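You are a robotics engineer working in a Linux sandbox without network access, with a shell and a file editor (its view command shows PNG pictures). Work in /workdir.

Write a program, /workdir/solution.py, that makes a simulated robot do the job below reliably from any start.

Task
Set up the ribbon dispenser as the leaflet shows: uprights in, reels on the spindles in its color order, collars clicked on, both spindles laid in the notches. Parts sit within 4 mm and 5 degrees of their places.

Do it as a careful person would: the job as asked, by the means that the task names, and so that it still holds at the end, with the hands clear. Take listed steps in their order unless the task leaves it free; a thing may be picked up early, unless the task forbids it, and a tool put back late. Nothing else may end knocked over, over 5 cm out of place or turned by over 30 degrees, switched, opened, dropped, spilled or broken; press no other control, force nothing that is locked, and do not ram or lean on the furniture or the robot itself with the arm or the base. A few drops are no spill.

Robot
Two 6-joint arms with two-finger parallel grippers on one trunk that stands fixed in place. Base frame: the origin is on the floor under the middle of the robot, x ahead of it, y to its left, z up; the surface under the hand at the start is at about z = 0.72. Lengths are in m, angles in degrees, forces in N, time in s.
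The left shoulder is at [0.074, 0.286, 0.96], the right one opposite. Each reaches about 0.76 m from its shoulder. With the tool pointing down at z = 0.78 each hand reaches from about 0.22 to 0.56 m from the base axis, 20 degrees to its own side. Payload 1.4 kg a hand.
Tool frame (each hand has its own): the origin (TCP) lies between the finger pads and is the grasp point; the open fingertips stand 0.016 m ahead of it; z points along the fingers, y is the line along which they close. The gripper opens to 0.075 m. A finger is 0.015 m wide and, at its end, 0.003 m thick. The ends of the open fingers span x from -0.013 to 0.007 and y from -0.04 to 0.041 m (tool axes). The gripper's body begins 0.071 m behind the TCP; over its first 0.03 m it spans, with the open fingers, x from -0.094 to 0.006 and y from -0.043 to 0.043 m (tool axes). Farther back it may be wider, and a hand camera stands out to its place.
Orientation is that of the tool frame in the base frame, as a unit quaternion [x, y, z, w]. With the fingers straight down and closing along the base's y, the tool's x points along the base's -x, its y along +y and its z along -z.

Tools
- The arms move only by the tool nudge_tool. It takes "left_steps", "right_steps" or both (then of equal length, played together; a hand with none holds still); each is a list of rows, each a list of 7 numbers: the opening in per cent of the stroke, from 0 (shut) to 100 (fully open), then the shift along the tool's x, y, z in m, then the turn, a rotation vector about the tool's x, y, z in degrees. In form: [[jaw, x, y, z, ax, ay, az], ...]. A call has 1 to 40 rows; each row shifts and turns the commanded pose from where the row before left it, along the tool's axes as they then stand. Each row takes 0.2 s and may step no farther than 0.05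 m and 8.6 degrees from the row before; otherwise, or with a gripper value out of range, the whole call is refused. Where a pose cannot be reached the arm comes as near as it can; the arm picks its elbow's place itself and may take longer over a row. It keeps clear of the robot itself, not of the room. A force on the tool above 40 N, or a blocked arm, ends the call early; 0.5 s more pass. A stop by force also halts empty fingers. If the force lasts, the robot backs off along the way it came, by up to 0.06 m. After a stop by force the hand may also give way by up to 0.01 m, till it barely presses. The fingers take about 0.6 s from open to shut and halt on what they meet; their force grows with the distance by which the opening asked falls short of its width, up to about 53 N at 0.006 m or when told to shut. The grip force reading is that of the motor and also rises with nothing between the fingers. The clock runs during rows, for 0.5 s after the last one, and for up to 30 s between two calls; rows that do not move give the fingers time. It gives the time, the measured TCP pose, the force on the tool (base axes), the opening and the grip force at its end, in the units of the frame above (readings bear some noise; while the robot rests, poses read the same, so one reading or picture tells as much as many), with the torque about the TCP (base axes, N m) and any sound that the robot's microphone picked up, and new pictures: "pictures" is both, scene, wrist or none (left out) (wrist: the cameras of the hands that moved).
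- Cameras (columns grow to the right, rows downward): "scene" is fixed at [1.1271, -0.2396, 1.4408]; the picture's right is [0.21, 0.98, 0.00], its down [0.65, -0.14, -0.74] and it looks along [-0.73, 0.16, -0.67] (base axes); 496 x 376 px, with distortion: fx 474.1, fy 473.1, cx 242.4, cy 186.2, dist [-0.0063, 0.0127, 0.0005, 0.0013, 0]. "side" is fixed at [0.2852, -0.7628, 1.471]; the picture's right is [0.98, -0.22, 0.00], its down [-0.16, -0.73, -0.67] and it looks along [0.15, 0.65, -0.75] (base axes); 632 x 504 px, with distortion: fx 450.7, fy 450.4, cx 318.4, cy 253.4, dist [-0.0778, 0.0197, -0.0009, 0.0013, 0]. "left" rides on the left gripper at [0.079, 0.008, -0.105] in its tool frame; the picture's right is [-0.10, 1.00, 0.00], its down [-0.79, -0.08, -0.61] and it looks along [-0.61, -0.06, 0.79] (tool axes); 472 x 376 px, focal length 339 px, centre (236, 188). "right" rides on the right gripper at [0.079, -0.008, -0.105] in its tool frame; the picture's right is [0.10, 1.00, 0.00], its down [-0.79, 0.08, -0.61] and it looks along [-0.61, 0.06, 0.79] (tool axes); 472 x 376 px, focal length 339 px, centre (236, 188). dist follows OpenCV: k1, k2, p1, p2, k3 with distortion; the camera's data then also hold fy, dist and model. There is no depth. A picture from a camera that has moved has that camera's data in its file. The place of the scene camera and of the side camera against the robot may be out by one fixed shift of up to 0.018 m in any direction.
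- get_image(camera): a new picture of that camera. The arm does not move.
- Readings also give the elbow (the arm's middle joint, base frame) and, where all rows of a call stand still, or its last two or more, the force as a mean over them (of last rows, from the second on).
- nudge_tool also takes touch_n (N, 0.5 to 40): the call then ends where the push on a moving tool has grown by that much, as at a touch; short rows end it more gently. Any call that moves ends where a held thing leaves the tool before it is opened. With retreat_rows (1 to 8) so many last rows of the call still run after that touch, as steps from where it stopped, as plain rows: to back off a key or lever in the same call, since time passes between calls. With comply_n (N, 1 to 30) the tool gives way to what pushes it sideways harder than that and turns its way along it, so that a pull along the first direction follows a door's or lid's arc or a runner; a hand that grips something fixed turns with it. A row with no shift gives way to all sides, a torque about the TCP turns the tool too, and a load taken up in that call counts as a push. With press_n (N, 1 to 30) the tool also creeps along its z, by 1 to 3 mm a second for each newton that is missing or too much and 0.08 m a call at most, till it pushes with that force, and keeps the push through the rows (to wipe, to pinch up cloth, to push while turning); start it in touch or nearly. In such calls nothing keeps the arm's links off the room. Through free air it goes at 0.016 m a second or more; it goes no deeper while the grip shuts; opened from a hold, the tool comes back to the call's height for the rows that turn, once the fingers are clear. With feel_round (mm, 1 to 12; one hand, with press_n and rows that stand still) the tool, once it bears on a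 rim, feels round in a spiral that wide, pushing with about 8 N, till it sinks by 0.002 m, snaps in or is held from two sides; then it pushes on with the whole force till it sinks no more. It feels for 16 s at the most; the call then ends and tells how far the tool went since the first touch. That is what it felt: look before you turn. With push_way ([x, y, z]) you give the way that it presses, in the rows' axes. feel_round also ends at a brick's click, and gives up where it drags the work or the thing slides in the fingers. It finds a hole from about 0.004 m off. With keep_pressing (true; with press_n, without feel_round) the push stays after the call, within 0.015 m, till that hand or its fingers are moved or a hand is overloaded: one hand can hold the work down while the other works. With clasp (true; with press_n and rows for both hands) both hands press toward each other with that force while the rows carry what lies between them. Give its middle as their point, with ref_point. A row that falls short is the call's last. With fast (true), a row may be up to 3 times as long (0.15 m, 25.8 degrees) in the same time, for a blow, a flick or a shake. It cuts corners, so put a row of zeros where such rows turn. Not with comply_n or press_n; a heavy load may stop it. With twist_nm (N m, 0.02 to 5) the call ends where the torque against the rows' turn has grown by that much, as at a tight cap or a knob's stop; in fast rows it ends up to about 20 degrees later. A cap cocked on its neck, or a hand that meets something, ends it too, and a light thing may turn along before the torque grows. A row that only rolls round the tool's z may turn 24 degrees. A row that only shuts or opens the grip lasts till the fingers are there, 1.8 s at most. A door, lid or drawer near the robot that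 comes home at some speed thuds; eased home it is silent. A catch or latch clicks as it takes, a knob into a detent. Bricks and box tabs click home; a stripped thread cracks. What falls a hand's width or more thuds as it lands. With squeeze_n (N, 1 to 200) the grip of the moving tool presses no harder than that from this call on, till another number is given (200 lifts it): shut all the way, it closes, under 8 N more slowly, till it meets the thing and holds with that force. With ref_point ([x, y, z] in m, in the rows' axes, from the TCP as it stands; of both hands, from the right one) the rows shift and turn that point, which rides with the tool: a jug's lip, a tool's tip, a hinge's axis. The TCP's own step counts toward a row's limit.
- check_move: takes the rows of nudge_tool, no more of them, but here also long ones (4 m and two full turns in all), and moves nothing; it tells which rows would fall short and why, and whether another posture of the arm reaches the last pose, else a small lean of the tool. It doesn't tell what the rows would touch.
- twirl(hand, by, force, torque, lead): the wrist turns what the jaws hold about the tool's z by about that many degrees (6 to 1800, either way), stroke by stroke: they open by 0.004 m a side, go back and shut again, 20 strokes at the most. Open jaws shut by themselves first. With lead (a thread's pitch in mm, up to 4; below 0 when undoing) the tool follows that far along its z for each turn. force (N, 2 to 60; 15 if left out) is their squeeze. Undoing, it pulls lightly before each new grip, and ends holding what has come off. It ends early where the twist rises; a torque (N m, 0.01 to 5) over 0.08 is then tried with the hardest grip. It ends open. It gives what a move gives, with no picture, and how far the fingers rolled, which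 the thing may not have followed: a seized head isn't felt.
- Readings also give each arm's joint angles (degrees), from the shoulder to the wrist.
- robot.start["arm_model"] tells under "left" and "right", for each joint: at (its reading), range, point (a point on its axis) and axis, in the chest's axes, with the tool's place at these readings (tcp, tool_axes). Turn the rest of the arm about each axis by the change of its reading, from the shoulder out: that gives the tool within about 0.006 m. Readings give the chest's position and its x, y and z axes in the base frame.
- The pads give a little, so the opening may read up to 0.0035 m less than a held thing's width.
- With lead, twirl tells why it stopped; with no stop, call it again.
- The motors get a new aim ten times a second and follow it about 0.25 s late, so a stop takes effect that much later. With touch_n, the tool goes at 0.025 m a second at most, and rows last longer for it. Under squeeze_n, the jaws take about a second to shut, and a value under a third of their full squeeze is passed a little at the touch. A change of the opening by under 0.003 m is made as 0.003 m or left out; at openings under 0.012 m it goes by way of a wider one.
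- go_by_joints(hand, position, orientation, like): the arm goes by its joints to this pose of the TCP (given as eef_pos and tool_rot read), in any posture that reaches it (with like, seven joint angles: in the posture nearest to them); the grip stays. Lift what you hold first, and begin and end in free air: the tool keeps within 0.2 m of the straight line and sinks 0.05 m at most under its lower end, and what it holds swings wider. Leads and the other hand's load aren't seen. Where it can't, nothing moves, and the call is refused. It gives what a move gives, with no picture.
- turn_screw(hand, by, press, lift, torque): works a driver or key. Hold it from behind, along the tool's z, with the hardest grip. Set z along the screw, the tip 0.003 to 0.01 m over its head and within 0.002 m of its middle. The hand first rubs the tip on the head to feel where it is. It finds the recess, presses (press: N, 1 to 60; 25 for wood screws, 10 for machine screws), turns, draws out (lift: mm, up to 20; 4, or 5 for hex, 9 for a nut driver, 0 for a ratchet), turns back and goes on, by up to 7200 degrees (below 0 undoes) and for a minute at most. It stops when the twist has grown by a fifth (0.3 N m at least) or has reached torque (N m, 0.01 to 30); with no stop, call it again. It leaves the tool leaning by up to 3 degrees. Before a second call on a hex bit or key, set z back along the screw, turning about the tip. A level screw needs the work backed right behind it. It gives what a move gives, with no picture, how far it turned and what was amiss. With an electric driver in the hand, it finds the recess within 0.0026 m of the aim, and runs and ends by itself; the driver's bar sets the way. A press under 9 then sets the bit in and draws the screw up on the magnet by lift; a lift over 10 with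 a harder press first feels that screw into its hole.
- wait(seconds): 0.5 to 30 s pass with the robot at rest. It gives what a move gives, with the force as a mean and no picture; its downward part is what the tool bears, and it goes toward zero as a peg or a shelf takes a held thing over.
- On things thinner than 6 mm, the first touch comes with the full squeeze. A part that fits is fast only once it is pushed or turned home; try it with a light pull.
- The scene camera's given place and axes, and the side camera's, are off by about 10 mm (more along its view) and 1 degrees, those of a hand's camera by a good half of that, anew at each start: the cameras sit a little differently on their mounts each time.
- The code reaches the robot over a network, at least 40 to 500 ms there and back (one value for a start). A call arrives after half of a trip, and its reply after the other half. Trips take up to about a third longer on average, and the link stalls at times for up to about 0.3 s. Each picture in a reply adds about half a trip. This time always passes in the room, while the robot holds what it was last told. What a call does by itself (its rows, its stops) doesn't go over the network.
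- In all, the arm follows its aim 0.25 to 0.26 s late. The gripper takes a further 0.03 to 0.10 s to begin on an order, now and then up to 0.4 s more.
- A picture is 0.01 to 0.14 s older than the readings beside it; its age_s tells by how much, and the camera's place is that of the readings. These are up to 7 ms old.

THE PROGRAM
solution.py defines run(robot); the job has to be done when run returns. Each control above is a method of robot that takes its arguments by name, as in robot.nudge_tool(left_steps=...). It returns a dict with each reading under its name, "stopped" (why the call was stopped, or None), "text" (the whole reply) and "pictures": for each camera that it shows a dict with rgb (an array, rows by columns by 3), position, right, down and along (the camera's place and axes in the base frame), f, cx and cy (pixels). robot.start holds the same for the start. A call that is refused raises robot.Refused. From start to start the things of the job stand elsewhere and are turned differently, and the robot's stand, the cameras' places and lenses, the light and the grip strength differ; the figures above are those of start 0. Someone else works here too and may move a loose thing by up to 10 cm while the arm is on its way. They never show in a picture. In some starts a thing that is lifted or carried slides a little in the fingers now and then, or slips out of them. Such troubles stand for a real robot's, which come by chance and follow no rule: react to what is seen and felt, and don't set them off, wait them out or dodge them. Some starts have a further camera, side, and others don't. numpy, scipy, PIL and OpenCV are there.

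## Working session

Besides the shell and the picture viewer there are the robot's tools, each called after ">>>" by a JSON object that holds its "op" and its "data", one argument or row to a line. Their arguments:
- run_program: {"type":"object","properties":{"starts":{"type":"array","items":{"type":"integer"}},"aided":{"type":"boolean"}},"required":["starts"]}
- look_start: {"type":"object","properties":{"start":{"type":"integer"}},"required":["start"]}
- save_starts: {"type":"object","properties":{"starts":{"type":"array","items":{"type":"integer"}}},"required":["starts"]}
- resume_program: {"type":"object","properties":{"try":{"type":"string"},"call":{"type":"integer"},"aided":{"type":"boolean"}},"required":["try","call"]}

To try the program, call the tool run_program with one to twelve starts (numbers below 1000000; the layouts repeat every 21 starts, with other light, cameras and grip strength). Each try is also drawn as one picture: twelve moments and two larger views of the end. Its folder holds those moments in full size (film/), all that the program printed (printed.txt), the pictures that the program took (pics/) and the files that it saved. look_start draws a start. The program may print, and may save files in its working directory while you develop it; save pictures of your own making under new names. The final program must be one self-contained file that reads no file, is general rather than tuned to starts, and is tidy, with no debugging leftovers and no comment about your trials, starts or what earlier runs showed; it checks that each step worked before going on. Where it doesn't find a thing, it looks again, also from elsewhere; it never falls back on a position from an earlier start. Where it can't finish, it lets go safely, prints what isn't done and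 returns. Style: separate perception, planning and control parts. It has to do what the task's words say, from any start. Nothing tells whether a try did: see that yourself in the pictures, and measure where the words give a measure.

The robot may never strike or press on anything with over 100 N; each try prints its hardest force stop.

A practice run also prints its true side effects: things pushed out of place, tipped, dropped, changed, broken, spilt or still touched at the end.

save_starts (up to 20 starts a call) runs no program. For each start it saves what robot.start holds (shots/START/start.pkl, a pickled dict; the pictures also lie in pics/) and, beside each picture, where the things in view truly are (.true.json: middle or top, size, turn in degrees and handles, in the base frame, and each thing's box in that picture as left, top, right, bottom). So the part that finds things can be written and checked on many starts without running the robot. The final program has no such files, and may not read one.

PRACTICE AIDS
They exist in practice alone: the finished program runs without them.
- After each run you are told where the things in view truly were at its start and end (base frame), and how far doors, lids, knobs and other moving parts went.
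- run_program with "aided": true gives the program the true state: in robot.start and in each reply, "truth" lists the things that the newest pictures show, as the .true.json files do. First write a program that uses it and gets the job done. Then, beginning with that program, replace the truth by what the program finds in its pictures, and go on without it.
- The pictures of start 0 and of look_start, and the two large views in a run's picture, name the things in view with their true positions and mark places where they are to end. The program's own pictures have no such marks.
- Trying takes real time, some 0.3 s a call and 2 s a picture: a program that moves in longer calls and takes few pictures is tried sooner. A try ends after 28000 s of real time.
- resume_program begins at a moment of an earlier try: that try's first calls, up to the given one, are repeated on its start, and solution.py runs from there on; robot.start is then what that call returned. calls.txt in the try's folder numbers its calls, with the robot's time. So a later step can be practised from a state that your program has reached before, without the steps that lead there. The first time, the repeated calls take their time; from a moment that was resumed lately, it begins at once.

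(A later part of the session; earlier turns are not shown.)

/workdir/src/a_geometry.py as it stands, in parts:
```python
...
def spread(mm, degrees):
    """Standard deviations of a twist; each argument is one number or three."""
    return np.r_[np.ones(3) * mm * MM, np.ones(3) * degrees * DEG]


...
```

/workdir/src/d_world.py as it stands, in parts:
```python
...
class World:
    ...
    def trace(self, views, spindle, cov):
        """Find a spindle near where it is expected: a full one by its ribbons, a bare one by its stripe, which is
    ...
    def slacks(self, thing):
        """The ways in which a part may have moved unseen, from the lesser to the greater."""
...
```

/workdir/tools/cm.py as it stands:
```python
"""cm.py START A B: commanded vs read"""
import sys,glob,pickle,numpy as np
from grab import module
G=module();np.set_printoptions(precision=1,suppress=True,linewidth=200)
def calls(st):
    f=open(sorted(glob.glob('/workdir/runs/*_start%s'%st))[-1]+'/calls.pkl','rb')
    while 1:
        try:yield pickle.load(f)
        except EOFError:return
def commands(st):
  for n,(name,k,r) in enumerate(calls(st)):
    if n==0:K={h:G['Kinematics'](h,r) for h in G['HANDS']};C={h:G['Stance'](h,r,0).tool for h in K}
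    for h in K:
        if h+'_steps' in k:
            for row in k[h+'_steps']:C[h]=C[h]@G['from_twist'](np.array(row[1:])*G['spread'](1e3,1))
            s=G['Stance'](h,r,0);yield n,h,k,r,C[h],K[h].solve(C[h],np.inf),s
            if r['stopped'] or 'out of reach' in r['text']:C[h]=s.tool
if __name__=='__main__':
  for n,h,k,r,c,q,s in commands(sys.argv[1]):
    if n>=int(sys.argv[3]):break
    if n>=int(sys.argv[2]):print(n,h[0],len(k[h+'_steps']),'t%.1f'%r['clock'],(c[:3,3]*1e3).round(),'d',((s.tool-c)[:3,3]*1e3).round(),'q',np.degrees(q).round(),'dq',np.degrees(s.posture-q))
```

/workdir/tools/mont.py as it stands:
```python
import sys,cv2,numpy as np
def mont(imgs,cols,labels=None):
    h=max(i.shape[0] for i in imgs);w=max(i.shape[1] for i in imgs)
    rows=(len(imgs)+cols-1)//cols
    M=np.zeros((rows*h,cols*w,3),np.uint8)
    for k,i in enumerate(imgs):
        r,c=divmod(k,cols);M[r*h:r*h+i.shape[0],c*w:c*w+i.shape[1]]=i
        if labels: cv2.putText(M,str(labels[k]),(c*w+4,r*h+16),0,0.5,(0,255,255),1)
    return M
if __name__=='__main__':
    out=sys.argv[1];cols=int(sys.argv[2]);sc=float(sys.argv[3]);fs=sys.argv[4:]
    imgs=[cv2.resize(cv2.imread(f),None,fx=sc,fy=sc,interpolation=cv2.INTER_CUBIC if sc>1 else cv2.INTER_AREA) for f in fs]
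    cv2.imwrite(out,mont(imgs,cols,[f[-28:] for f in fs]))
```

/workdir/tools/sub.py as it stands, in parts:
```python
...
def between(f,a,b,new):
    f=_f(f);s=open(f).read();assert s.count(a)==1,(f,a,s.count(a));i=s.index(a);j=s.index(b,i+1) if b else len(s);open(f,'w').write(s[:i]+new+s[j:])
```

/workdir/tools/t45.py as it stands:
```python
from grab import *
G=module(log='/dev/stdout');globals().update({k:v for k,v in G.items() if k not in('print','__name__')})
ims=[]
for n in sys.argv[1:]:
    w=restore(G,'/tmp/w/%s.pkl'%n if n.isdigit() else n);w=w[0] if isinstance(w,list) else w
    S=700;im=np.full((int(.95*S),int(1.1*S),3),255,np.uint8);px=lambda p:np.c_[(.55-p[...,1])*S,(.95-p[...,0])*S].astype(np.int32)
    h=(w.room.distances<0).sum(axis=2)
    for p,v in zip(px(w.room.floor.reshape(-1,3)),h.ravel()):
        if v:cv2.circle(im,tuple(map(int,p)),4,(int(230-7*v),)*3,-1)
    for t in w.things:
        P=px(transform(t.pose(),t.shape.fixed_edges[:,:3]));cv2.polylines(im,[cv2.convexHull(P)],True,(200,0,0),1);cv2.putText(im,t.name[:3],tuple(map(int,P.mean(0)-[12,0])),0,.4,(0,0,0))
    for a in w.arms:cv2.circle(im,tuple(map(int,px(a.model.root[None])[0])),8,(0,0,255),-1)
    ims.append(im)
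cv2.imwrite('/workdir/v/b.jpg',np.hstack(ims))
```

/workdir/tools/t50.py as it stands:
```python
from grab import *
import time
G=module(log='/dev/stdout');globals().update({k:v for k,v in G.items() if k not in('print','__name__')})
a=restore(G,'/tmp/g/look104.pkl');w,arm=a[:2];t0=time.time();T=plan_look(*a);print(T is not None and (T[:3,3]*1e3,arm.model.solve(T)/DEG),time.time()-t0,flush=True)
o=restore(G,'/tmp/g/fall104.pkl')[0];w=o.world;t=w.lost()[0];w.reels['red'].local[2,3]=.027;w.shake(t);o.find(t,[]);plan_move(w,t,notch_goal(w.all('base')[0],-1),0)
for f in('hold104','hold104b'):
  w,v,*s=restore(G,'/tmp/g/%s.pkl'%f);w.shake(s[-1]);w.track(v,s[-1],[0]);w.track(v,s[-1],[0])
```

```bash
cd /workdir && ./ed <<'E'
between('d','        slacks, slide = self.slacks','        if share is None or share < self.LEAST_SHARE["spindle"]:\n            return None if share is None or share > self.CHANCE_SHARE else False\n        if share >','''        slacks, slide = self.slacks(spindle), np.diag(spread([0, 0, 25], 0) ** 2) * (spindle.parent in self.arms)
        widest = slacks[0 if spindle.parent is view.camera else -1] + slide
        (_, unmoved), (pose, share) = (self.trace([view], spindle, cov) for cov in (0.2 * slacks[0], widest))
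''')
E
python3 tools/t50.py | cat | grep -v EVID; python3 tools/grab.py runs/020_start114 plan_route x /tmp/g/nw114.pkl; cat tools/t30.py; ./s 114 158 170; ./s 110 22 100 "lack|EVID|route|see (stand|base)|reel True|^#"
```

```text
2514 solution.py
(array([ 352. , -280.4,  976.2]), array([-13.6,  -7.7, 117.8,  56. ,  44.8, -77.2])) 1.2020258903503418
  PLAN spindle w58 at [437.8  14.7 770.7] -0.08 0.1s left pitch 100 h92 direct
    trace spindle True 0.06 0.69 moved [ 0.4 38.4 -1.4] err[-1.5  2.4 -0.5] tilt88/88
    trace spindle True 0.70 0.71 moved [0. 0. 0.] err[-1.5  2.4 -0.5] tilt88/88
    trace spindle True 0.67 0.76 moved [0. 0. 0.] err[-1.9 -1.4 -0. ] tilt88/89
    trace spindle True 0.67 0.76 moved [0. 0. 0.] err[-1.9 -1.4 -0. ] tilt88/89
saved at 167
from grab import *
import time
G=module();globals().update({k:v for k,v in G.items() if k not in('print','__name__')})
def why(c,q):
    ce,r=place_balls(c.model.frames(q),c.balls),c.balls[:,4];o={}
    m=c.balls[:,0]>=2
    o['room']=(c.room.distance(ce)-r)[m].min();o['table']=(ce[:,2]-TABLE-r)[m].min();o['other']=((cdist(ce,c.other[0])-c.other[1]).min(1)-r)[m].min()
    o['all']=c(q[None])[0];return {k:round(v*1e3) for k,v in o.items()}
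for p in sys.argv[1:]:
    w,arm,goal,op=restore(G,p);c=Clearance(w,arm,op);s=arm.model.solve(arm.pose())
    print(p,s/DEG,why(c,s),goal/DEG,why(c,goal),'other',w.other(arm).stance.posture/DEG)
    t=time.time()
    try:r=plan_route(w,arm,goal,op);print(len(r),'len %.2f'%norm(np.diff(r,axis=0)*JOINT_LEVERS).sum(),'%.1fs'%(time.time()-t))
    except NoWay:print('none %.1fs'%(time.time()-t))

#158 l 17 [312 413 1101] F[5 1 5] w74 
#159 r 37 [279 -471 801] F[2 -2 0] w74 PIC
#160 r 6 [287 -472 776] F[0 -0 0] w74 PIC
#161 r 5 [291 -470 759] F[0 -0 3] w74 
#162 r 4 [295 -471 749] F[-3 2 1] w74 
#163 r 1 [296 -472 742] F[-2 -0 1] w74 
#164 r 1 [299 -473 743] F[0 -0 0] w74 
#165 r 1 [296 -473 742] F[-2 1 0] w74 
#166 r 2 [296 -473 742] F[0 1 0] w56 g23 
#167 r 8 [295 -473 777] F[0 0 -0] w56 g23 PIC
PRINT Setback: the right arm finds no free way
#168 r 5 [293 -469 804] F[0 -0 -2] w56 g23 
PRINT Setback: the right arm finds no free way
#169 r 5 [290 -466 830] F[0 0 -2] w56 g23 
 see upright True 0.85(1.7) n191 moved [1.1 -0.3 -0] 0.6d err[-9.9 -4.3 -0] tilt0/1
 see upright True 0.84(1.7) n85 moved [0.1 0.2 0] 0.3d err[-9.8 -4.1 -0] 
 see upright True 0.86(0.5) n179 moved [0.1 0 0] 0.0d err[-9.7 -4 0] 
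 see upright True 0.74(1.7) n167 moved [0.1 -0.2 0] 0.3d err[-9.6 -4.3 0] tilt0/1
 see upright True 0.72(1.5) n34 moved [-0.1 0.1 0] 0.1d err[-9.6 -4.1 0] tilt0/1
 see upright True 0.65(0.6) n129  err[-9.7 -4.1 0] tilt0/1
 see upright True 0.79(1.0) n89 moved [0.1 -0.1 0] 0.0d err[-9.6 -4.2 0] tilt0/1
 see upright True 0.77(2.4) n195 moved [0.2 -0.4 -0] 1.1d err[-9.8 -4.4 -0] tilt0/1
 see upright True 0.87(1.7) n179 moved [-0.1 0.2 -0] 0.5d err[-9.9 -4.2 -0] tilt0/1
 see upright True 0.76(1.4) n199 moved [0.2 0.1 0] 0.2d err[-9.7 -4.1 -0] tilt0/1
 see upright True 0.82(2.1) n129 moved [0.2 -0.2 0] 0.3d err[-9.5 -4.2 -0] tilt0/1
 see upright True 0.83(1.7) n92 moved [-0.1 0.1 -0] 0.2d err[-9.6 -4.2 -0] tilt0/1
 see upright True 0.88(0.5) n130  err[-9.6 -4.1 -0] tilt0/1
 see upright True 0.74(0.8) n89  err[-9.6 -4.2 0] tilt0/1
 see collar True 0.86(1.1) n70 moved [0.4 0.1 0] 0.0d err[-10.6 -2.9 0] 
 see collar True 0.85(1.0) n75 moved [0.2 0 0] 0.0d err[-10.5 -2.9 0] 
 see collar True 0.85(1.0) n66  err[-10.4 -2.9 0] 
 see collar True 0.86(0.7) n55 moved [0 -0.1 0] 0.0d err[-10.4 -2.9 0] 
 see collar True 0.79(0.4) n59  err[-10.4 -3 0] 
 see collar True 0.83(0.5) n50  err[-10.4 -2.9 0] 
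 see collar True 0.95(0.3) n34  err[-10.4 -2.9 0] 
 see collar True 0.82(0.5) n42 moved [-0.1 0.3 -0] 0.0d 
 see collar True 0.88(0.5) n54 moved [-0 0.2 -0] 0.0d 
 see collar True 0.87(0.6) n53 moved [0.2 -0.2 0] 0.0d 
 see collar True 0.78(1.3) n71 moved [-0.1 -0 0] 0.0d 
 see collar True 0.90(0.5) n52  
 see collar True 0.57(2.0) n27 moved [-0.3 0.2 0] 0.0d 
 see collar True 0.91(0.7) n49 moved [0.2 -0.1 -0] 0.0d 
 PLAN red w0 at [671.5 58.5 732.9] -0.22 11.9s left pitch 41 h35 [658.6 66 719.9]
DONE red None
 PLAN collar w0 at [704.3 -113.7 726] -0.29 3.3s right pitch 49 h19 [691.3 -121.2 720]
 see collar False 0.25(0.3) 0.21(0.2) 0.25(3.6) n85  
 see collar False 0.25(0.6) 0.23(0.7) 0.28(3.7) n84  
PRINT Setback: the collar is not where it was
SURE? collar 2 False
 see collar False 0.00(0.0) 0.00(0.0) 0.13(3.8) n93  
 see collar False 0.06(0.1) 0.15(1.4) 0.24(1.9) n92  
LOST collar
 see collar True 0.82(0.9) n33 moved [-0.4 0.1 0] 0.0d 
 see collar True 0.92(0.6) n81 moved [0.1 0 0] 0.0d 
 see collar True 0.87(0.6) n73 moved [-0.1 0.1 -0] 0.0d 
 PLAN collar w0 at [703.6 -37.7 726] -0.56 9.6s right pitch 49 h19 [677.7 -22.7 720]
 see collar True 0.94(1.1) n93 moved [-0.1 0.3 0] 0.0d 
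 see collar True 0.97(0.8) n93  
 see collar True 0.17(0.6) 0.17(0.6) 0.92(2.1) n92 moved [24 -14.4 0] 0.0d 
 PLAN collar w0 at [701.6 -37.1 726] -0.48 5.8s right pitch 49 h19 [687.1 -33.3 720]
 see collar True 0.94(0.9) n93 moved [-0.1 0 0] 0.0d 
 see collar True 0.92(0.8) n93 moved [-0.1 -0 0] 0.0d 
 see collar True 0.88(2.0) n92 moved [13.9 -3.8 0] 0.0d 
 PLAN collar w0 at [701.1 -37.1 726] -0.44 8.1s right pitch 49 h19 [686.6 -33.2 720]
 see collar True 0.94(0.8) n93 moved [-0.1 0 0] 0.0d 
 see collar True 0.97(0.9) n93  
 see collar True 0.83(1.8) 0.83(1.7) 0.83(1.2) n92 moved [12.1 -4.7 0] 0.0d 
 PLAN collar w0 at [698.7 -37.9 726] -0.41 7.3s right pitch 49 h19 [684.2 -34 720]
 see collar True 0.91(0.9) n93 moved [-0.1 -0.1 0] 0.0d 
 see collar True 0.88(0.7) n93  
 see collar True 0.88(1.4) n75 moved [0.5 -9.1 0] 0.0d 
 PLAN collar w31 at [684.7 -43.1 726] -0.63 0.2s right pitch 48 h19 [320 -0 720]
 see collar True 0.83(0.8) 0.83(0.3) 0.83(0.3) n64 moved [-0 0.1 -0] 0.0d 
 see collar True 0.91(0.7) n48 moved [0 0.1 -0] 0.0d 
```

```bash
cd /workdir && python3 tools/t30.py /tmp/g/nw114.pkl; python3 tools/t45.py /tmp/g/nw114.pkl; ./s 110 44 72 "lack|EVID|route|see"; python3 tools/cm.py 110 51 55; python3 tools/pv.py runs/020_start110 '44-60' 5 0.6; python3 - <<'E'
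import cv2,numpy as np
a=cv2.imread('/workdir/v/a.jpg');b=cv2.imread('/workdir/v/b.jpg');b=cv2.resize(b,None,fx=.6,fy=.6)
c=np.zeros((b.shape[0],a.shape[1]+b.shape[1],3),np.uint8);c[:a.shape[0],:a.shape[1]]=a[:b.shape[0]];c[:,a.shape[1]:]=b;cv2.imwrite('/workdir/v/a.jpg',c)
E
```

```text

#44 r 31 [574 -106 909] F[-0 0 -0] w75 PIC
#45 r 23 [321 -421 1116] F[2 0 2] w75 
#46 l 25 [517 -86 886] F[0 0 1] w75 PIC
 PLAN collar w0 at [703.6 -37.7 726] -0.56 9.6s right pitch 49 h19 [677.7 -22.7 720]
#47 l 24 [324 423 1112] F[4 3 5] w75 
#48 r 33 [672 -42 811] F[1 -0 -0] w0 g44 PIC
#49 r 6 [683 -37 788] F[-1 -1 0] w0 g44 PIC
#50 r 5 [690 -34 773] F[-4 -2 1] w0 g44 
#51 r 4 [699 -31 762] F[-13 -6 3] w0 g44 
#52 r 1 [701 -35 761] F[6 3 -3] w0 g44 
#53 r 8 [703 -34 758] F[3 1 2] w0 g44 
#54 r 5 [694 -33 759] F[12 5 -0] w0 g44 
#55 r 6 [671 -20 747] F[1 -0 0] w0 g44 
#56 r 6 [666 -15 757] F[8 3 -4] w0 g44 
#57 r 8 [636 -21 795] F[2 1 -0] w0 g44 PIC
#58 r 2 [636 -21 795] F[2 2 -2] w15 
#59 r 6 [614 -29 833] F[3 1 -1] w15 
 PLAN collar w0 at [701.6 -37.1 726] -0.48 5.8s right pitch 49 h19 [687.1 -33.3 720]
#60 r 6 [667 -38 807] F[-3 -1 0] w0 g46 PIC
#61 r 6 [681 -37 787] F[-3 -2 1] w0 g46 PIC
#62 r 4 [689 -36 773] F[-4 -2 0] w0 g46 
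#63 r 4 [699 -34 764] F[-4 -0 1] w0 g46 
#64 r 1 [698 -33 762] F[-3 -1 1] w0 g46 
#65 r 8 [701 -33 758] F[-3 -2 5] w0 g47 
#66 r 5 [692 -34 758] F[4 1 1] w0 g46 
#67 r 6 [674 -29 752] F[0 -0 -1] w0 g46 
#68 r 8 [644 -35 796] F[6 2 -2] w0 g46 PIC
#69 r 2 [644 -35 795] F[3 1 -1] w15 
#70 r 6 [620 -45 832] F[-2 -2 0] w15 
 PLAN collar w0 at [701.1 -37.1 726] -0.44 8.1s right pitch 49 h19 [686.6 -33.2 720]
#71 r 5 [667 -40 809] F[-4 -1 0] w0 g46 PIC51 r 4 t233.9 [698. -34. 759.] d [1. 3. 3.] q [ 28.  82.  39.   8. 100. -58.] dq [ 0.2  0.7 -2.   1.   0.4  0.5]
52 r 1 t234.8 [700. -37. 759.] d [2. 2. 3.] q [ 28.  82.  40.   7.  99. -58.] dq [ 0.1  1.  -2.8  1.5  0.4  0.3]
53 r 8 t237.0 [687. -43. 725.] d [17.  8. 33.] q [ 28.  84.  41.   7.  99. -58.] dq [ 0.1 -1.3 -1.1 -3.2  0.7 -0.3]
54 r 5 t238.7 [672. -36. 726.] d [22.  2. 33.] q [ 29.  81.  47.   5. 100. -57.] dq [-0.5 -0.7 -2.  -3.5  1.1 -1. ]
```

View /workdir/v/a.jpg

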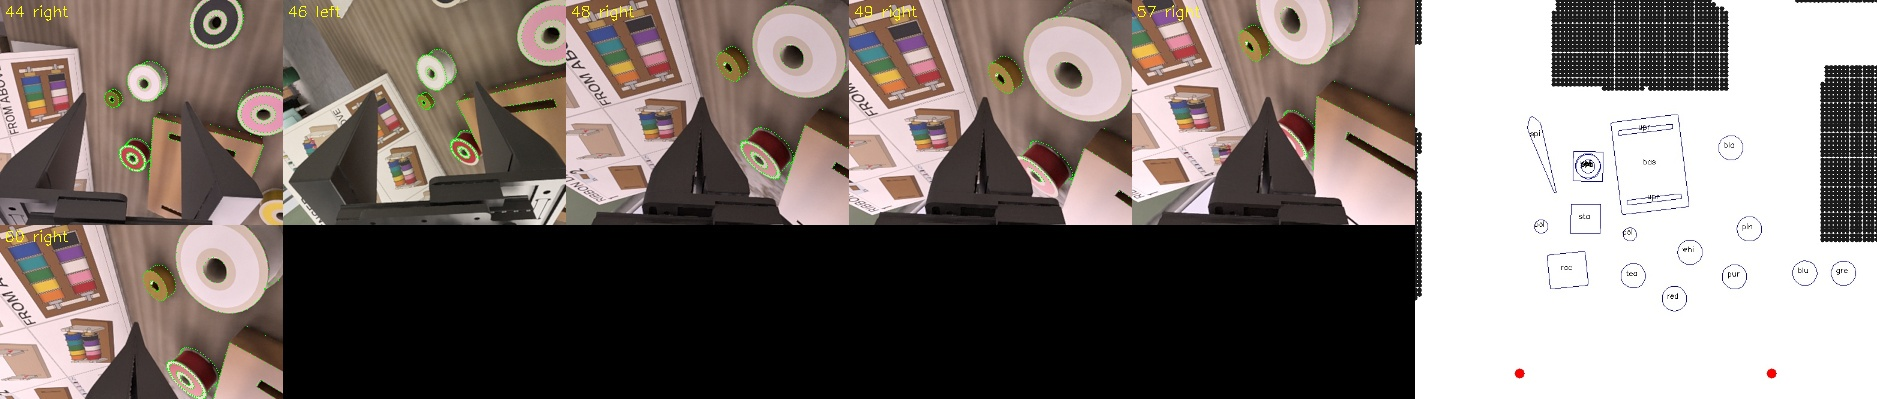

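```bash
cd /workdir && wc -l src/*.py solution.py && ls tools | tr '\n' ' ' && ls /tmp/g | tr '\n' ' '
```

```text
   209 src/a_geometry.py
   250 src/b_kit.py
   480 src/c_estimate.py
   319 src/d_world.py
    76 src/dev.py
   244 src/e_find.py
   441 src/f_plan.py
   128 src/g_control.py
   309 src/h_work.py
    58 src/i_job.py
  2514 solution.py
  5028 total
all.sh ba.py both.sh cal0.py cal1.py cal2.py cal3.py cal4.py cm.py d.sh dg.py ds1.py ds2.py dv.py fake.py fing.pkl fing.py grab.py ideal.py km.py leaf.py mont.py pv.py seg.sh show.py snap.py sub.py t1.py t10.py t11.py t12.py t13.py t14.py t15.py t16.py t17.py t18.py t19.py t2.py t20.py t21.py t22.py t23.py t24.py t3.py t30.py t31.py t32.py t33.py t34.py t35.py t36.py t37.py t38.py t39.py t4.py t40.py t41.py t42.py t43.py t44.py t45.py t46.py t47.py t48.py t49.py t5.py t50.py t6.py t7.py t8.py t9.py truth.py tx.py v3.pkl vis0.py c96.pkl fall104.pkl fall89.pkl fall99.pkl fs65.pkl fs67.pkl fs69.pkl fs82.pkl hold104.pkl hold104b.pkl ims.pkl look104.pkl nw114.pkl nw44.pkl nw50.pkl nw52.pkl nw58.pkl nw71.pkl nw93.pkl tr44.pkl tr46.pkl tr50.pkl tr52.pkl tr58.pkl tr60.pkl tr61.pkl tr62.pkl 
```

```bash
cd /workdir && cat src/f_plan.py
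```

```text
# ======================================================================================================================
# Planning
# ======================================================================================================================

TRAVEL_ROOM, TRUNK_ROOM = 0.02, 6 * MM
GRASP_GAP = 8.5 * MM
GOOD_ENOUGH = -0.6
PARKED = np.array([-25, -12, 88, 72, 90, 0]) * DEG
# Postures from which the two hand cameras together see all of the table that the arms reach.
SURVEY = np.array([[-45, -20, 115, 80, 50, 70], [-10, 5, 85, 80, 70, 90], [30, 25, 60, 75, 50, 100],
                   [65, 5, 80, 80, 130, -35], [40, 35, 50, 50, 120, -100], [40, -35, 130, 65, 135, -100],
                   [-20, -10, 95, 70, 95, -100]]) * DEG
SEARCH_POINTS = np.array([[x, y, TABLE] for y in np.linspace(-0.5, 0.5, 6) for x in (0.28, 0.48, 0.68)])
# About how far the hand moves for a radian of each joint.
JOINT_LEVERS = np.array([0.4, 0.4, 0.35, 0.22, 0.17, 0.09])


class Clearance:
    """Tells how much room an arm has in given postures. The other arm stands where it is, and also takes the tool poses
    `ahead`; alone, the arm holds nothing and the other one is parked."""

    def __init__(self, world, arm, opening, ignored=(), alone=False, ahead=()):
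        self.model, self.room, self.zero_errors = arm.model, world.room, arm.zero_errors()
        balls = arm.model.balls(opening)
        on_tool, fingers = balls[:, 0] == 6, (balls[:, 0] == 6) & (balls[:, 3] > -0.03)
        balls[:, 4] += np.where(on_tool, np.where(fingers, 0, 2 * MM), 8 * MM)
        held = [thing for thing in world.things if thing.rests_on(arm)]
        for thing in () if alone else held:
            skin = transform(inverse(arm.pose()) @ thing.pose(), thing.shape.skin[::1 + len(held) // 4])
            balls = np.r_[balls, np.c_[np.full(len(skin), 6), skin, np.full(len(skin), 2 * MM)]]
        self.balls = balls
        self.own_pairs = ((balls[:, 0] == 6) & ((balls[:, 4] > 0.02) | (np.arange(len(balls)) % 12 == 0)),
                          (balls[:, 0] <= 1) | ((balls[:, 0] == 2) & (balls[:, 3] < 0.7 * FOREARM)))
        self.table_bonus = np.where(np.pad(fingers, (0, len(balls) - len(fingers))), 4 * MM, 0)
        self.bodies = [(thing.middle(), thing.shape.radius, thing.solids()) for thing in world.things
                       if thing not in held and thing not in ignored]
        other = world.other(arm)
        other_balls = other.model.balls(other.stance.opening)
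        other_balls = np.r_[other_balls[other_balls[:, 4] > 0.02], other_balls[other_balls[:, 4] <= 0.02][::3]]
        postures = [PARKED if alone else other.stance.posture] + [other.reading_for(tool) for tool in ahead]
        self.other = (np.concatenate([place_balls(other.true_frames(posture, 0.0)[0], other_balls) for posture in postures]),
                      np.tile(other_balls[:, 4] + 0.012, len(postures)))

    def __call__(self, postures):
        parts = [self.measure(postures[first:first + 200]) for first in range(0, len(postures), 200)]
        return np.concatenate(parts + [np.zeros(0)])

    def measure(self, postures):
        centres, radii = place_balls(self.model.frames(postures), self.balls), self.balls[:, 4]
        distances = np.minimum(self.room.distance(centres), centres[..., 2] - TABLE + self.table_bonus)
        # The robot keeps its arms off its trunk by what their motors read, not by where they truly are.
        as_read = place_balls(self.model.frames(postures - self.zero_errors), self.balls)
        distances = np.minimum(distances, trunk_distance(as_read) - TRUNK_ROOM)
        reach = radii + TRAVEL_ROOM + 5 * MM
        for middle, radius, solids in self.bodies:
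            near = cdist(centres.reshape(-1, 3), [middle]).reshape(distances.shape) < radius + reach
            distances[near] = np.minimum(distances[near], distance_from(solids, centres[near]))
        other, other_radii = self.other
        near = np.all((centres > other.min(axis=0) - 0.13) & (centres < other.max(axis=0) + 0.13), axis=-1)
        distances[near] = np.minimum(distances[near], (cdist(centres[near], other) - other_radii).min(axis=1))
        tool, links = self.own_pairs
        own = norm(centres[:, tool][:, :, None] - centres[:, links][:, None]).min(axis=(1, 2)) - 0.06
        return np.minimum(np.minimum((distances - radii)[:, self.balls[:, 0] >= 2].min(axis=1), own), TRAVEL_ROOM + 5 * MM)


class Goal:
    """Where a part is to go: a pose on a parent or in the room.

    The part's point `lead` meets the parent when it is `entry` above its place, where it has to be within `tolerance`;
    swaying to and fro by `sway`, it has found its way in when it has sunk by `started`. It is then pressed home with
    `force`, or is left to `slide` that far down to its seat, where it keeps the given `play`. To let go, the fingers open
    by `gap` a side. The grasp is best if pitched by `pitch`.
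    """

    def __init__(self, parent, local, entry=0.01, lead=0 * Z, tolerance=0.8 * MM, started=4.5 * MM, force=0,
                 gap=GRASP_GAP, slide=0.0, play=spread(0.2, 0.2), pitch=None, sway=0 * Z):
        self.parent, self.local, self.entry, self.lead, self.tolerance = parent, local, entry, lead, tolerance
        self.started, self.force, self.gap, self.play, self.pitch = started, force, gap, play, pitch
        self.seat, self.sway = local @ shift(-slide * Z), sway

    def pose(self):
        return self.parent.pose() @ self.local if self.parent else self.local

    def height_of(self, thing):
        return transform(thing.pose(), self.lead)[2] - transform(self.pose(), self.lead)[2]

    def holds(self, thing):
        """Whether a part has been seen to sit in this goal."""
        middle = shift(thing.shape.middle)
        offset = twist_between(self.seat @ middle, thing.local @ middle)
        return (thing.known() and thing.confirmed and thing.parent is self.parent
                and np.all(np.abs(offset[:5]) < (spread(2, 2.5) + 1.5 * self.play)[:5]))

    def liking(self, grasps):
        pitches = np.arctan2(grasps[:, 0, 2], -grasps[:, 2, 2])[:, None]
        return 0.0 if self.pitch is None else -((pitches - self.pitch) / (60 * DEG)) ** 2


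def slot_goal(base, end):
    local = shift([end * SLOT_OFFSET, 0, BASE_HEIGHT - TENON_HEIGHT]) @ turn(Z, np.pi / 2)
    return Goal(base, local, TENON_HEIGHT, force=12, play=spread([0.4, 0.3, 0.4], [0.6, 0.3, 0.3]), pitch=0.0)


def stand_goal(stand):
    return Goal(stand, IN_STAND, STUB_LENGTH, tolerance=1.2 * MM, started=6.5 * MM, force=3, play=spread(0.3, 0.15))


def rod_goal(spindle, level):
    """A reel's place on a standing spindle, over so many others. The hand takes it down till it has not far to fall."""
    seat = ROD_START + level * REEL_HEIGHT
    lowest = np.clip(SPINDLE_LENGTH - 0.07, seat + 3 * MM, seat + 0.062)
    return Goal(spindle, shift(lowest * Z), SPINDLE_LENGTH - lowest, tolerance=2 * MM, started=6.5 * MM,
                slide=lowest - seat, play=spread([1.7, 1.7, 0.7], 0.3), pitch=35 * DEG)


def collar_goal(spindle):
    return Goal(spindle, shift(ROD_END * Z), SPINDLE_LENGTH - ROD_END, tolerance=1 * MM, started=6 * MM,
                force=4, play=spread([0.3, 0.3, 1.0], 0.5), pitch=15 * DEG)


def notch_goal(base, row):
    """A spindle's place in the notches on one side (row) of the base's long axis, with its head toward the base's -x."""
    middle = (STUB_LENGTH + ROD_END + COLLAR_HEIGHT) / 2 - 1.3 * MM
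    floor = BASE_HEIGHT - TENON_HEIGHT + UPRIGHT_HEIGHT - NOTCH_DEPTH
    local = shift([0, row * NOTCH_OFFSET, floor + PIN_RADIUS]) @ turn(Y, np.pi / 2) @ shift(-middle * Z)
    return Goal(base, local, 0.033, middle * Z, started=0.027, force=4, play=spread([1.2, 1.2, 1.5], 0.4),
                gap=4 * MM, sway=5 * MM * Z)


def free_seats(world, thing):
    """The goals that a part of this kind could sit in, and that no other part has taken."""
    base, kind = world.all("base")[0], thing.shape.kind
    standing = [spindle for spindle in world.all("spindle") if spindle.parent in world.all("stand")]
    if is_full(thing):
        goals = [notch_goal(base, row) for row in (1, -1)] + [stand_goal(stand) for stand in world.all("stand")]
    else:
        goals = {"upright": [slot_goal(base, end) for end in (1, -1)],
                 "spindle": [stand_goal(stand) for stand in world.all("stand")],
                 "reel": [rod_goal(spindle, len(world.on(spindle))) for spindle in standing],
                 "collar": [collar_goal(spindle) for spindle in standing]}.get(kind, [])
    return [goal for goal in goals if goal.parent.known()
            and all(norm(other.local[:3, 3] - goal.seat[:3, 3]) > 0.015 for other in world.on(goal.parent))]


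def way_out(tools, distance):
    """Tool poses drawn back from a grasp: along the fingers and upward."""
    return shift(unit(0.6 * Z - tools[..., :3, 2]) * distance) @ tools


def leeway(arm, postures):
    """The leeway of true postures, and of those that the motors read in them."""
    as_read = arm.model.solve(shift(-arm.errors[:3]) @ arm.model.tool(postures)) - arm.zero_errors()
    return np.minimum(arm.model.leeway(postures), arm.model.leeway(as_read))


def rate(arm, clearance, stations, strict):
    """How well an arm can take each tool pose of stations[0] and those that go with it; minus infinity if not at all.
    Unless strict, the margins may be used up."""
    least_spare, least_room = (0.0, 1.5 * MM) if strict else (-3.5 * DEG, -2 * MM)
    postures = np.array([arm.model.solve(tools) for tools in stations])
    spare = leeway(arm, postures).min(axis=0)
    room = np.where(spare > least_spare, 1.0, -1.0)
    for station in postures:
        left = room > least_room
        room[left] = np.minimum(room[left], clearance(station[left]))
    twisted = np.sum(((np.nan_to_num(postures[0][..., 4:]) - [np.pi / 2, 0]) / [70 * DEG, 150 * DEG]) ** 2, axis=-1)
    score = -(1 - np.minimum(spare / (18 * DEG), 1)) ** 2 - 2 * (1 - np.minimum(room / (6 * MM), 1)) ** 2 - 0.3 * twisted
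    return np.where(room > least_room, score, -np.inf)


def rate_grasps(world, arm, thing, goal, grip, grasps=None, strict=True):
    """Scores of holding a part at a goal, to take it from there or to put it there, by grasp and symmetry."""
    tools = goal.pose() @ thing.shape.symmetries @ (grip.grasps if grasps is None else grasps)[:, None]
    load = [other for other in world.things if other.rests_on(thing)]
    clearance = Clearance(world, arm, grip.opening(goal.gap), load, alone=True)
    stations = [tools, way_out(tools, 0.03), way_out(tools, 0.06), shift((goal.entry + 0.02) * Z) @ tools]
    return rate(arm, clearance, stations, strict and grip.drawback < LAST_RESORT) - grip.drawback / 2


def rate_holds(world, thing, goal=None):
    """The scores of all grasps of a part at a goal, or where it is, by arm and grip."""
    goal = goal or Goal(None, thing.pose(), entry=0.02)
    return {(arm, grip): rate_grasps(world, arm, thing, goal, grip) for arm in world.arms for grip in thing.grips}


def best_of(holds):
    return max(scores.max() for scores in holds.values())


class Move:
    """One carry of a part: by which arm, in which grip and grasp, turned by which symmetry, and to which goal."""

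    def __init__(self, thing=None, goal=None, arm=None, grip=None, scores=np.full((1, 1), -np.inf)):
        self.thing, self.goal, self.arm, self.grip, self.score = thing, goal, arm, grip, scores.max()
        if self:
            grasp, symmetry = np.unravel_index(scores.argmax(), scores.shape)
            self.grasp, self.symmetry = grip.grasps[grasp], thing.shape.symmetries[symmetry]

    def __bool__(self):
        return bool(np.isfinite(self.score))

    def __gt__(self, other):
        return self.score > other.score

    def tool(self):
        """The tool's pose as it takes hold."""
        return self.thing.pose() @ self.symmetry @ self.grasp


def best_carry(world, thing, holds, goal):
    """The best carry between a goal and the place whose holds have been rated."""
    best = Move()
    for (arm, grip), scores in holds.items():
        usable, ends = scores.max(axis=1) > best.score, np.full((len(scores), 1), -np.inf)
        if usable.any():
            ends[usable, 0] = rate_grasps(world, arm, thing, goal, grip, grip.grasps[usable]).max(axis=1)
            best = max(best, Move(thing, goal, arm, grip, scores + ends))
    return best


def plan_carry(world, thing, goal, failures):
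    """The next carry that brings a part toward a goal: straight there, or to a stopover where it is grasped anew.
    After failures, the choice is varied."""
    dice = np.random.default_rng(failures)
    starts = {key: scores - dice.random((len(scores), 1)) * 0.3 * max(failures - 1, 0)
              for key, scores in rate_holds(world, thing).items()}

    def liked(holds):
        return {(arm, grip): scores + goal.liking(grip.grasps) for (arm, grip), scores in holds.items()}

    best = best_carry(world, thing, liked(starts), goal)
    if best.score > GOOD_ENOUGH or best_of(starts) == -np.inf:
        return best
    ends = liked(rate_holds(world, thing, goal))
    for stopover in stopovers(world, thing):
        if best.score >= best_of(starts) + best_of(ends) + GOOD_ENOUGH - 0.15:
            break
        first = best_carry(world, thing, starts, stopover)
        if first.score + GOOD_ENOUGH > best.score:
            first.score += best_carry(world, thing, ends, stopover).score + GOOD_ENOUGH
            best = max(best, first)
    return best


def plan_fetch(world, thing):
    """A carry of a part to a free place where it is easy to reach."""
    starts, best = rate_holds(world, thing), Move()
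    for place in free_places(world, thing):
        if best.score >= best_of(starts) + GOOD_ENOUGH:
            break
        if norm(place.pose()[:2, 3] - thing.pose()[:2, 3]) > 0.1:
            best = max(best, best_carry(world, thing, starts, place))
    return best


def plan_drag(world, disc):
    """A straight slide over the table that brings a reel or a collar to where it can be grasped."""
    hook, room, best = hook_grip(disc.shape), table_room(world, disc), Move()
    starts = {arm: rate_grasps(world, arm, disc, Goal(None, disc.pose()), hook) for arm in world.arms}
    for way in SPINS[:, :3, 0]:
        for distance in np.arange(0.015, 0.16, 0.015):
            goal = Goal(None, shift(distance * way) @ disc.pose(), entry=0.02)
            if least_room(room, transform(goal.pose(), disc.shape.skin)) < 5 * MM or -12 * distance < best.score:
                break
            gain = best_of(rate_holds(world, disc, goal)) - 12 * distance
            for arm, scores in starts.items():
                if scores.max() + gain > best.score:
                    best = max(best, Move(disc, goal, arm, hook, scores + rate_grasps(world, arm, disc, goal, hook) + gain))
    return best


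def plan_push(world, collar, failures):
    """The way to set a hand's fingertips on a collar that sits on its spindle, as steeply as can be. After failures,
    the choice is varied."""
    grip, goal, dice = push_grip(), Goal(None, collar.pose(), entry=0.0, pitch=15 * DEG), np.random.default_rng(failures)
    move = max(Move(collar, goal, arm, grip, rate_grasps(world, arm, collar, goal, grip, strict=False)
                    + 6 * goal.liking(grip.grasps) - dice.random(len(collar.shape.symmetries)) * 0.1 * failures)
               for arm in world.arms)
    if not move:
        raise Failure("a collar cannot be reached to push it home")
    return move


def plan_move(world, thing, goal, failures):
    """The next move that brings a part toward a goal, or (None) within easy reach. A part that cannot be grasped is
    dragged nearer, or else a loose part in front of it is taken away."""
    move = plan_carry(world, thing, goal, failures) if goal else plan_fetch(world, thing)
    if not move and thing.shape.kind in ("reel", "collar") and thing.parent is None:
        move = plan_drag(world, thing)
    shoulder = min((arm.model.root for arm in world.arms), key=lambda root: norm(root - thing.middle()))
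    front = thing.middle() + 0.06 * unit((shoulder - thing.middle()) * [1, 1, 0])
    for other in sorted(world.things, key=lambda other: norm(other.middle() - front)):
        if move.score < -LAST_RESORT and other is not thing and lies_loose(other) and norm(other.middle() - front) < 0.14:
            move = max(move, plan_fetch(world, other))
    if not move:
        raise Failure(f"the {thing.name} cannot be brought to its place")
    return move


def hard_to_reach(world):
    """The loose parts that no hand could grasp well once the uprights stand in the base, the nearest first."""
    future = copy.deepcopy(world)
    for upright, end in zip(future.all("upright"), (1, -1)):
        goal = slot_goal(future.all("base")[0], end)
        upright.place(goal.seat, goal.play, goal.parent)
    return sorted((thing for thing, later in zip(world.kit, future.kit)
                   if lies_loose(thing) and best_of(rate_holds(future, later)) < 2 * GOOD_ENOUGH),
                  key=lambda thing: thing.middle()[0])


def table_room(world, ignored):
    """For each cell of the table, how far it is from the nearest part and from where the table is not bare."""
    cells = world.room.floor
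    room = ndimage.distance_transform_edt(world.room.bare) * Room.CELL
    for thing in world.things:
        if not thing.rests_on(ignored):
            room = np.minimum(room, distance_from(thing.solids(), cells + (thing.middle()[2] - TABLE) * Z))
    return room


def least_room(room, points):
    return ndimage.map_coordinates(room, (points - Room.CORNER)[:, :2].T / Room.CELL, order=1).min()


def free_places(world, thing):
    """Free places on the table where a part can be set down, those that both arms reach well first."""
    cells, room = world.room.floor, table_room(world, thing)
    reaches = np.array([norm(cells[..., :2] - arm.model.root[:2]) for arm in world.arms])
    merit = 3 * np.minimum(room, thing.shape.radius + 0.02) - np.abs(reaches - 0.4).max(axis=0)
    merit[(room < thing.grips[0].width / 2 + 0.012) | (world.room.work_area == 0)] = -np.inf
    skin = np.concatenate([transform(inverse(thing.pose()) @ part.pose(), part.shape.skin)
                           for part in world.things if part.rests_on(thing)])
    for _ in range(14):
        point = cells[np.unravel_index(merit.argmax(), merit.shape)]
        if not np.isfinite(merit.max()):
            return
        merit[norm(cells - point) < 0.05] = -np.inf
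        for yaw in degrees_from(0, 330, 30) if thing.shape in (SPINDLE, UPRIGHT) else [0.0]:
            for pose in table_poses(thing, point, yaw):
                if least_room(room, transform(pose, skin)) > 0.01:
                    yield Goal(None, pose)


def stopovers(world, thing):
    """Where a part can be put down for a while, the better places first. A seat needs a hold that is well known."""
    seats = free_seats(world, thing) if thing.shape in (SPINDLE, UPRIGHT) and not thing.doubted() else []
    places = free_places(world, thing)
    return itertools.chain(seats, places) if thing.shape is UPRIGHT else itertools.chain(places, seats)


class Router:
    """Finds postures by which an arm gets from one end to the other and keeps some room, less near ends that have less."""

    def __init__(self, clearance, ends, room):
        self.clearance, self.ends, self.room, self.end_room = clearance, ends, room, clearance(ends) - 1.5 * MM

    def advance(self, first, second):
        """How far the arm gets on the straight way between two postures."""
        line = np.linspace(first, second, int(norm((second - first) * JOINT_LEVERS) / 0.01) + 3)
        for index in range(1, len(line), 12):
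            part = line[index:index + 12]
            away = cdist(part * JOINT_LEVERS, self.ends * JOINT_LEVERS)
            free = self.clearance(part) >= np.minimum((self.end_room + self.room * away / 0.13).min(axis=1), self.room)
            if not free.all():
                return line[max(index + free.argmin() - 2, 0)]
        return second

    def grow(self, tree, target):
        """Add a branch toward a posture to a tree, which is a list of ways from its root; returns that way."""
        way = min(tree, key=lambda way: norm((way[-1] - target) * JOINT_LEVERS))
        tree.append(way + [self.advance(way[-1], target)])
        return tree[-1]

    def shorten(self, route):
        if len(route) < 3:
            return route
        straight = (index for index in range(len(route) - 1, 1, -1) if self.advance(route[0], route[index]) is route[index])
        return route[:1] + self.shorten(route[next(straight, 1):])

    def search(self, targets):
        """Grow a tree from each end toward the targets and toward the other tree, till they meet; None if they don't."""
        trees = [[[end]] for end in self.ends]
        for target in targets:
            for side in (0, 1):
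                way = self.grow(trees[side], target)
                back = self.grow(trees[1 - side], way[-1])
                if back[-1] is way[-1]:
                    route = self.shorten(way + back[-2::-1])
                    route = [posture for a, b in zip(route, route[1:]) for posture in np.linspace(a, b, 5)]
                    return self.shorten(route[::-1])[::2 * side - 1]
        return None


def plan_route(world, arm, goal, opening):
    """Postures by which an arm gets from where it is to a goal posture, touching nothing."""
    model, clearance, dice = arm.model, Clearance(world, arm, opening), np.random.default_rng(0)
    start, rough = model.solve(arm.pose()), arm.stance.posture + arm.zero_errors()
    ends = np.array([start if norm(start - rough) < 30 * DEG else rough, goal])
    tools = model.tool(ends)
    raised = ([model.solve(shift(height * Z) @ tools) for height in (0.04, 0.09, 0.15, 0.22)]
              + [model.solve(way_out(tools, distance)) for distance in (0.04, 0.1)]
              + [ends - np.array([0, angle, 0, 0, 0, 0]) for angle in degrees_from(10, 40, 15)])
    scattered = ends[0] + dice.random((300, 6)) * (ends[1] - ends[0])
    scattered += np.linspace(5, 35, 300)[:, None] * DEG * dice.normal([0, -1, 0, 0, 0, 0], 1, (300, 6))
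    targets = np.concatenate(raised + [scattered])
    frames = model.frames(targets)
    in_front = np.sum((frames[:, 4, :3, 3] - model.root) * frames[:, 0, :3, 0], axis=1) > 0.12
    targets = [goal, *targets[(leeway(arm, targets) > 0) & in_front & (frames[:, 6, 2, 3] < TABLE + 0.45)][:150]]
    for room, count in ((TRAVEL_ROOM, 40), (0.013, 80), (0.006, 150)):
        route = Router(clearance, ends, room).search(targets[:count])
        if route:
            return route
    raise NoWay(f"the {arm.hand} arm finds no free way")


def plan_look(world, arm, point, distance, elevation, across, subjects, ahead):
    """A tool pose from which a hand's camera sees a point from about this distance and elevation, and at right angles
    to the direction `across`, clear of the other hand's poses `ahead`; None if there is none."""
    dice, count = np.random.default_rng(0), 4000
    bearing = np.arctan2(*(point - arm.model.root)[[1, 0]])
    tools = (turn(Z, bearing) @ turn(Y, dice.uniform(95, 205, count) * DEG) @ turn(X, dice.uniform(-65, 65, count) * DEG)
             @ turn(Z, dice.uniform(-110, 110, count) * DEG))
    ranges = distance * np.exp(dice.uniform(-0.1, 0.9, count))
    sights = tools[:, :3, :3] @ arm.mount[:3, :3] @ unit(np.array([0, -0.27, 1]))
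    eyes = point - sights * ranges[:, None]
    tools[:, :3, 3] = eyes - tools[:, :3, :3] @ arm.mount[:3, 3]
    postures = arm.model.solve(tools)
    costs = np.abs(np.log(ranges / distance)) + ((np.arcsin(-sights[:, 2]) - elevation) / (35 * DEG)) ** 2
    costs += 2 * (sights @ across) ** 2 + 0.3 * norm((postures - arm.stance.posture) * JOINT_LEVERS)
    order = np.argsort(costs)
    clearance = Clearance(world, arm, STROKE, ahead=ahead)
    (centres, radii), watched = Clearance(world, arm, STROKE).other, world.around(*subjects)
    for index in order[leeway(arm, postures[order]) > 5 * DEG]:
        line = np.linspace(eyes[index], point - 0.06 * sights[index], 12)
        if (clearance(postures[[index]])[0] > TRAVEL_ROOM and (cdist(line, centres) > radii).all()
                and world.room.distance(line).min() > 0
                and not hidden(eyes[index], point[None], world.screens(eyes[index], point, 0.0, watched))[0]):
            return tools[index]
    return None
```

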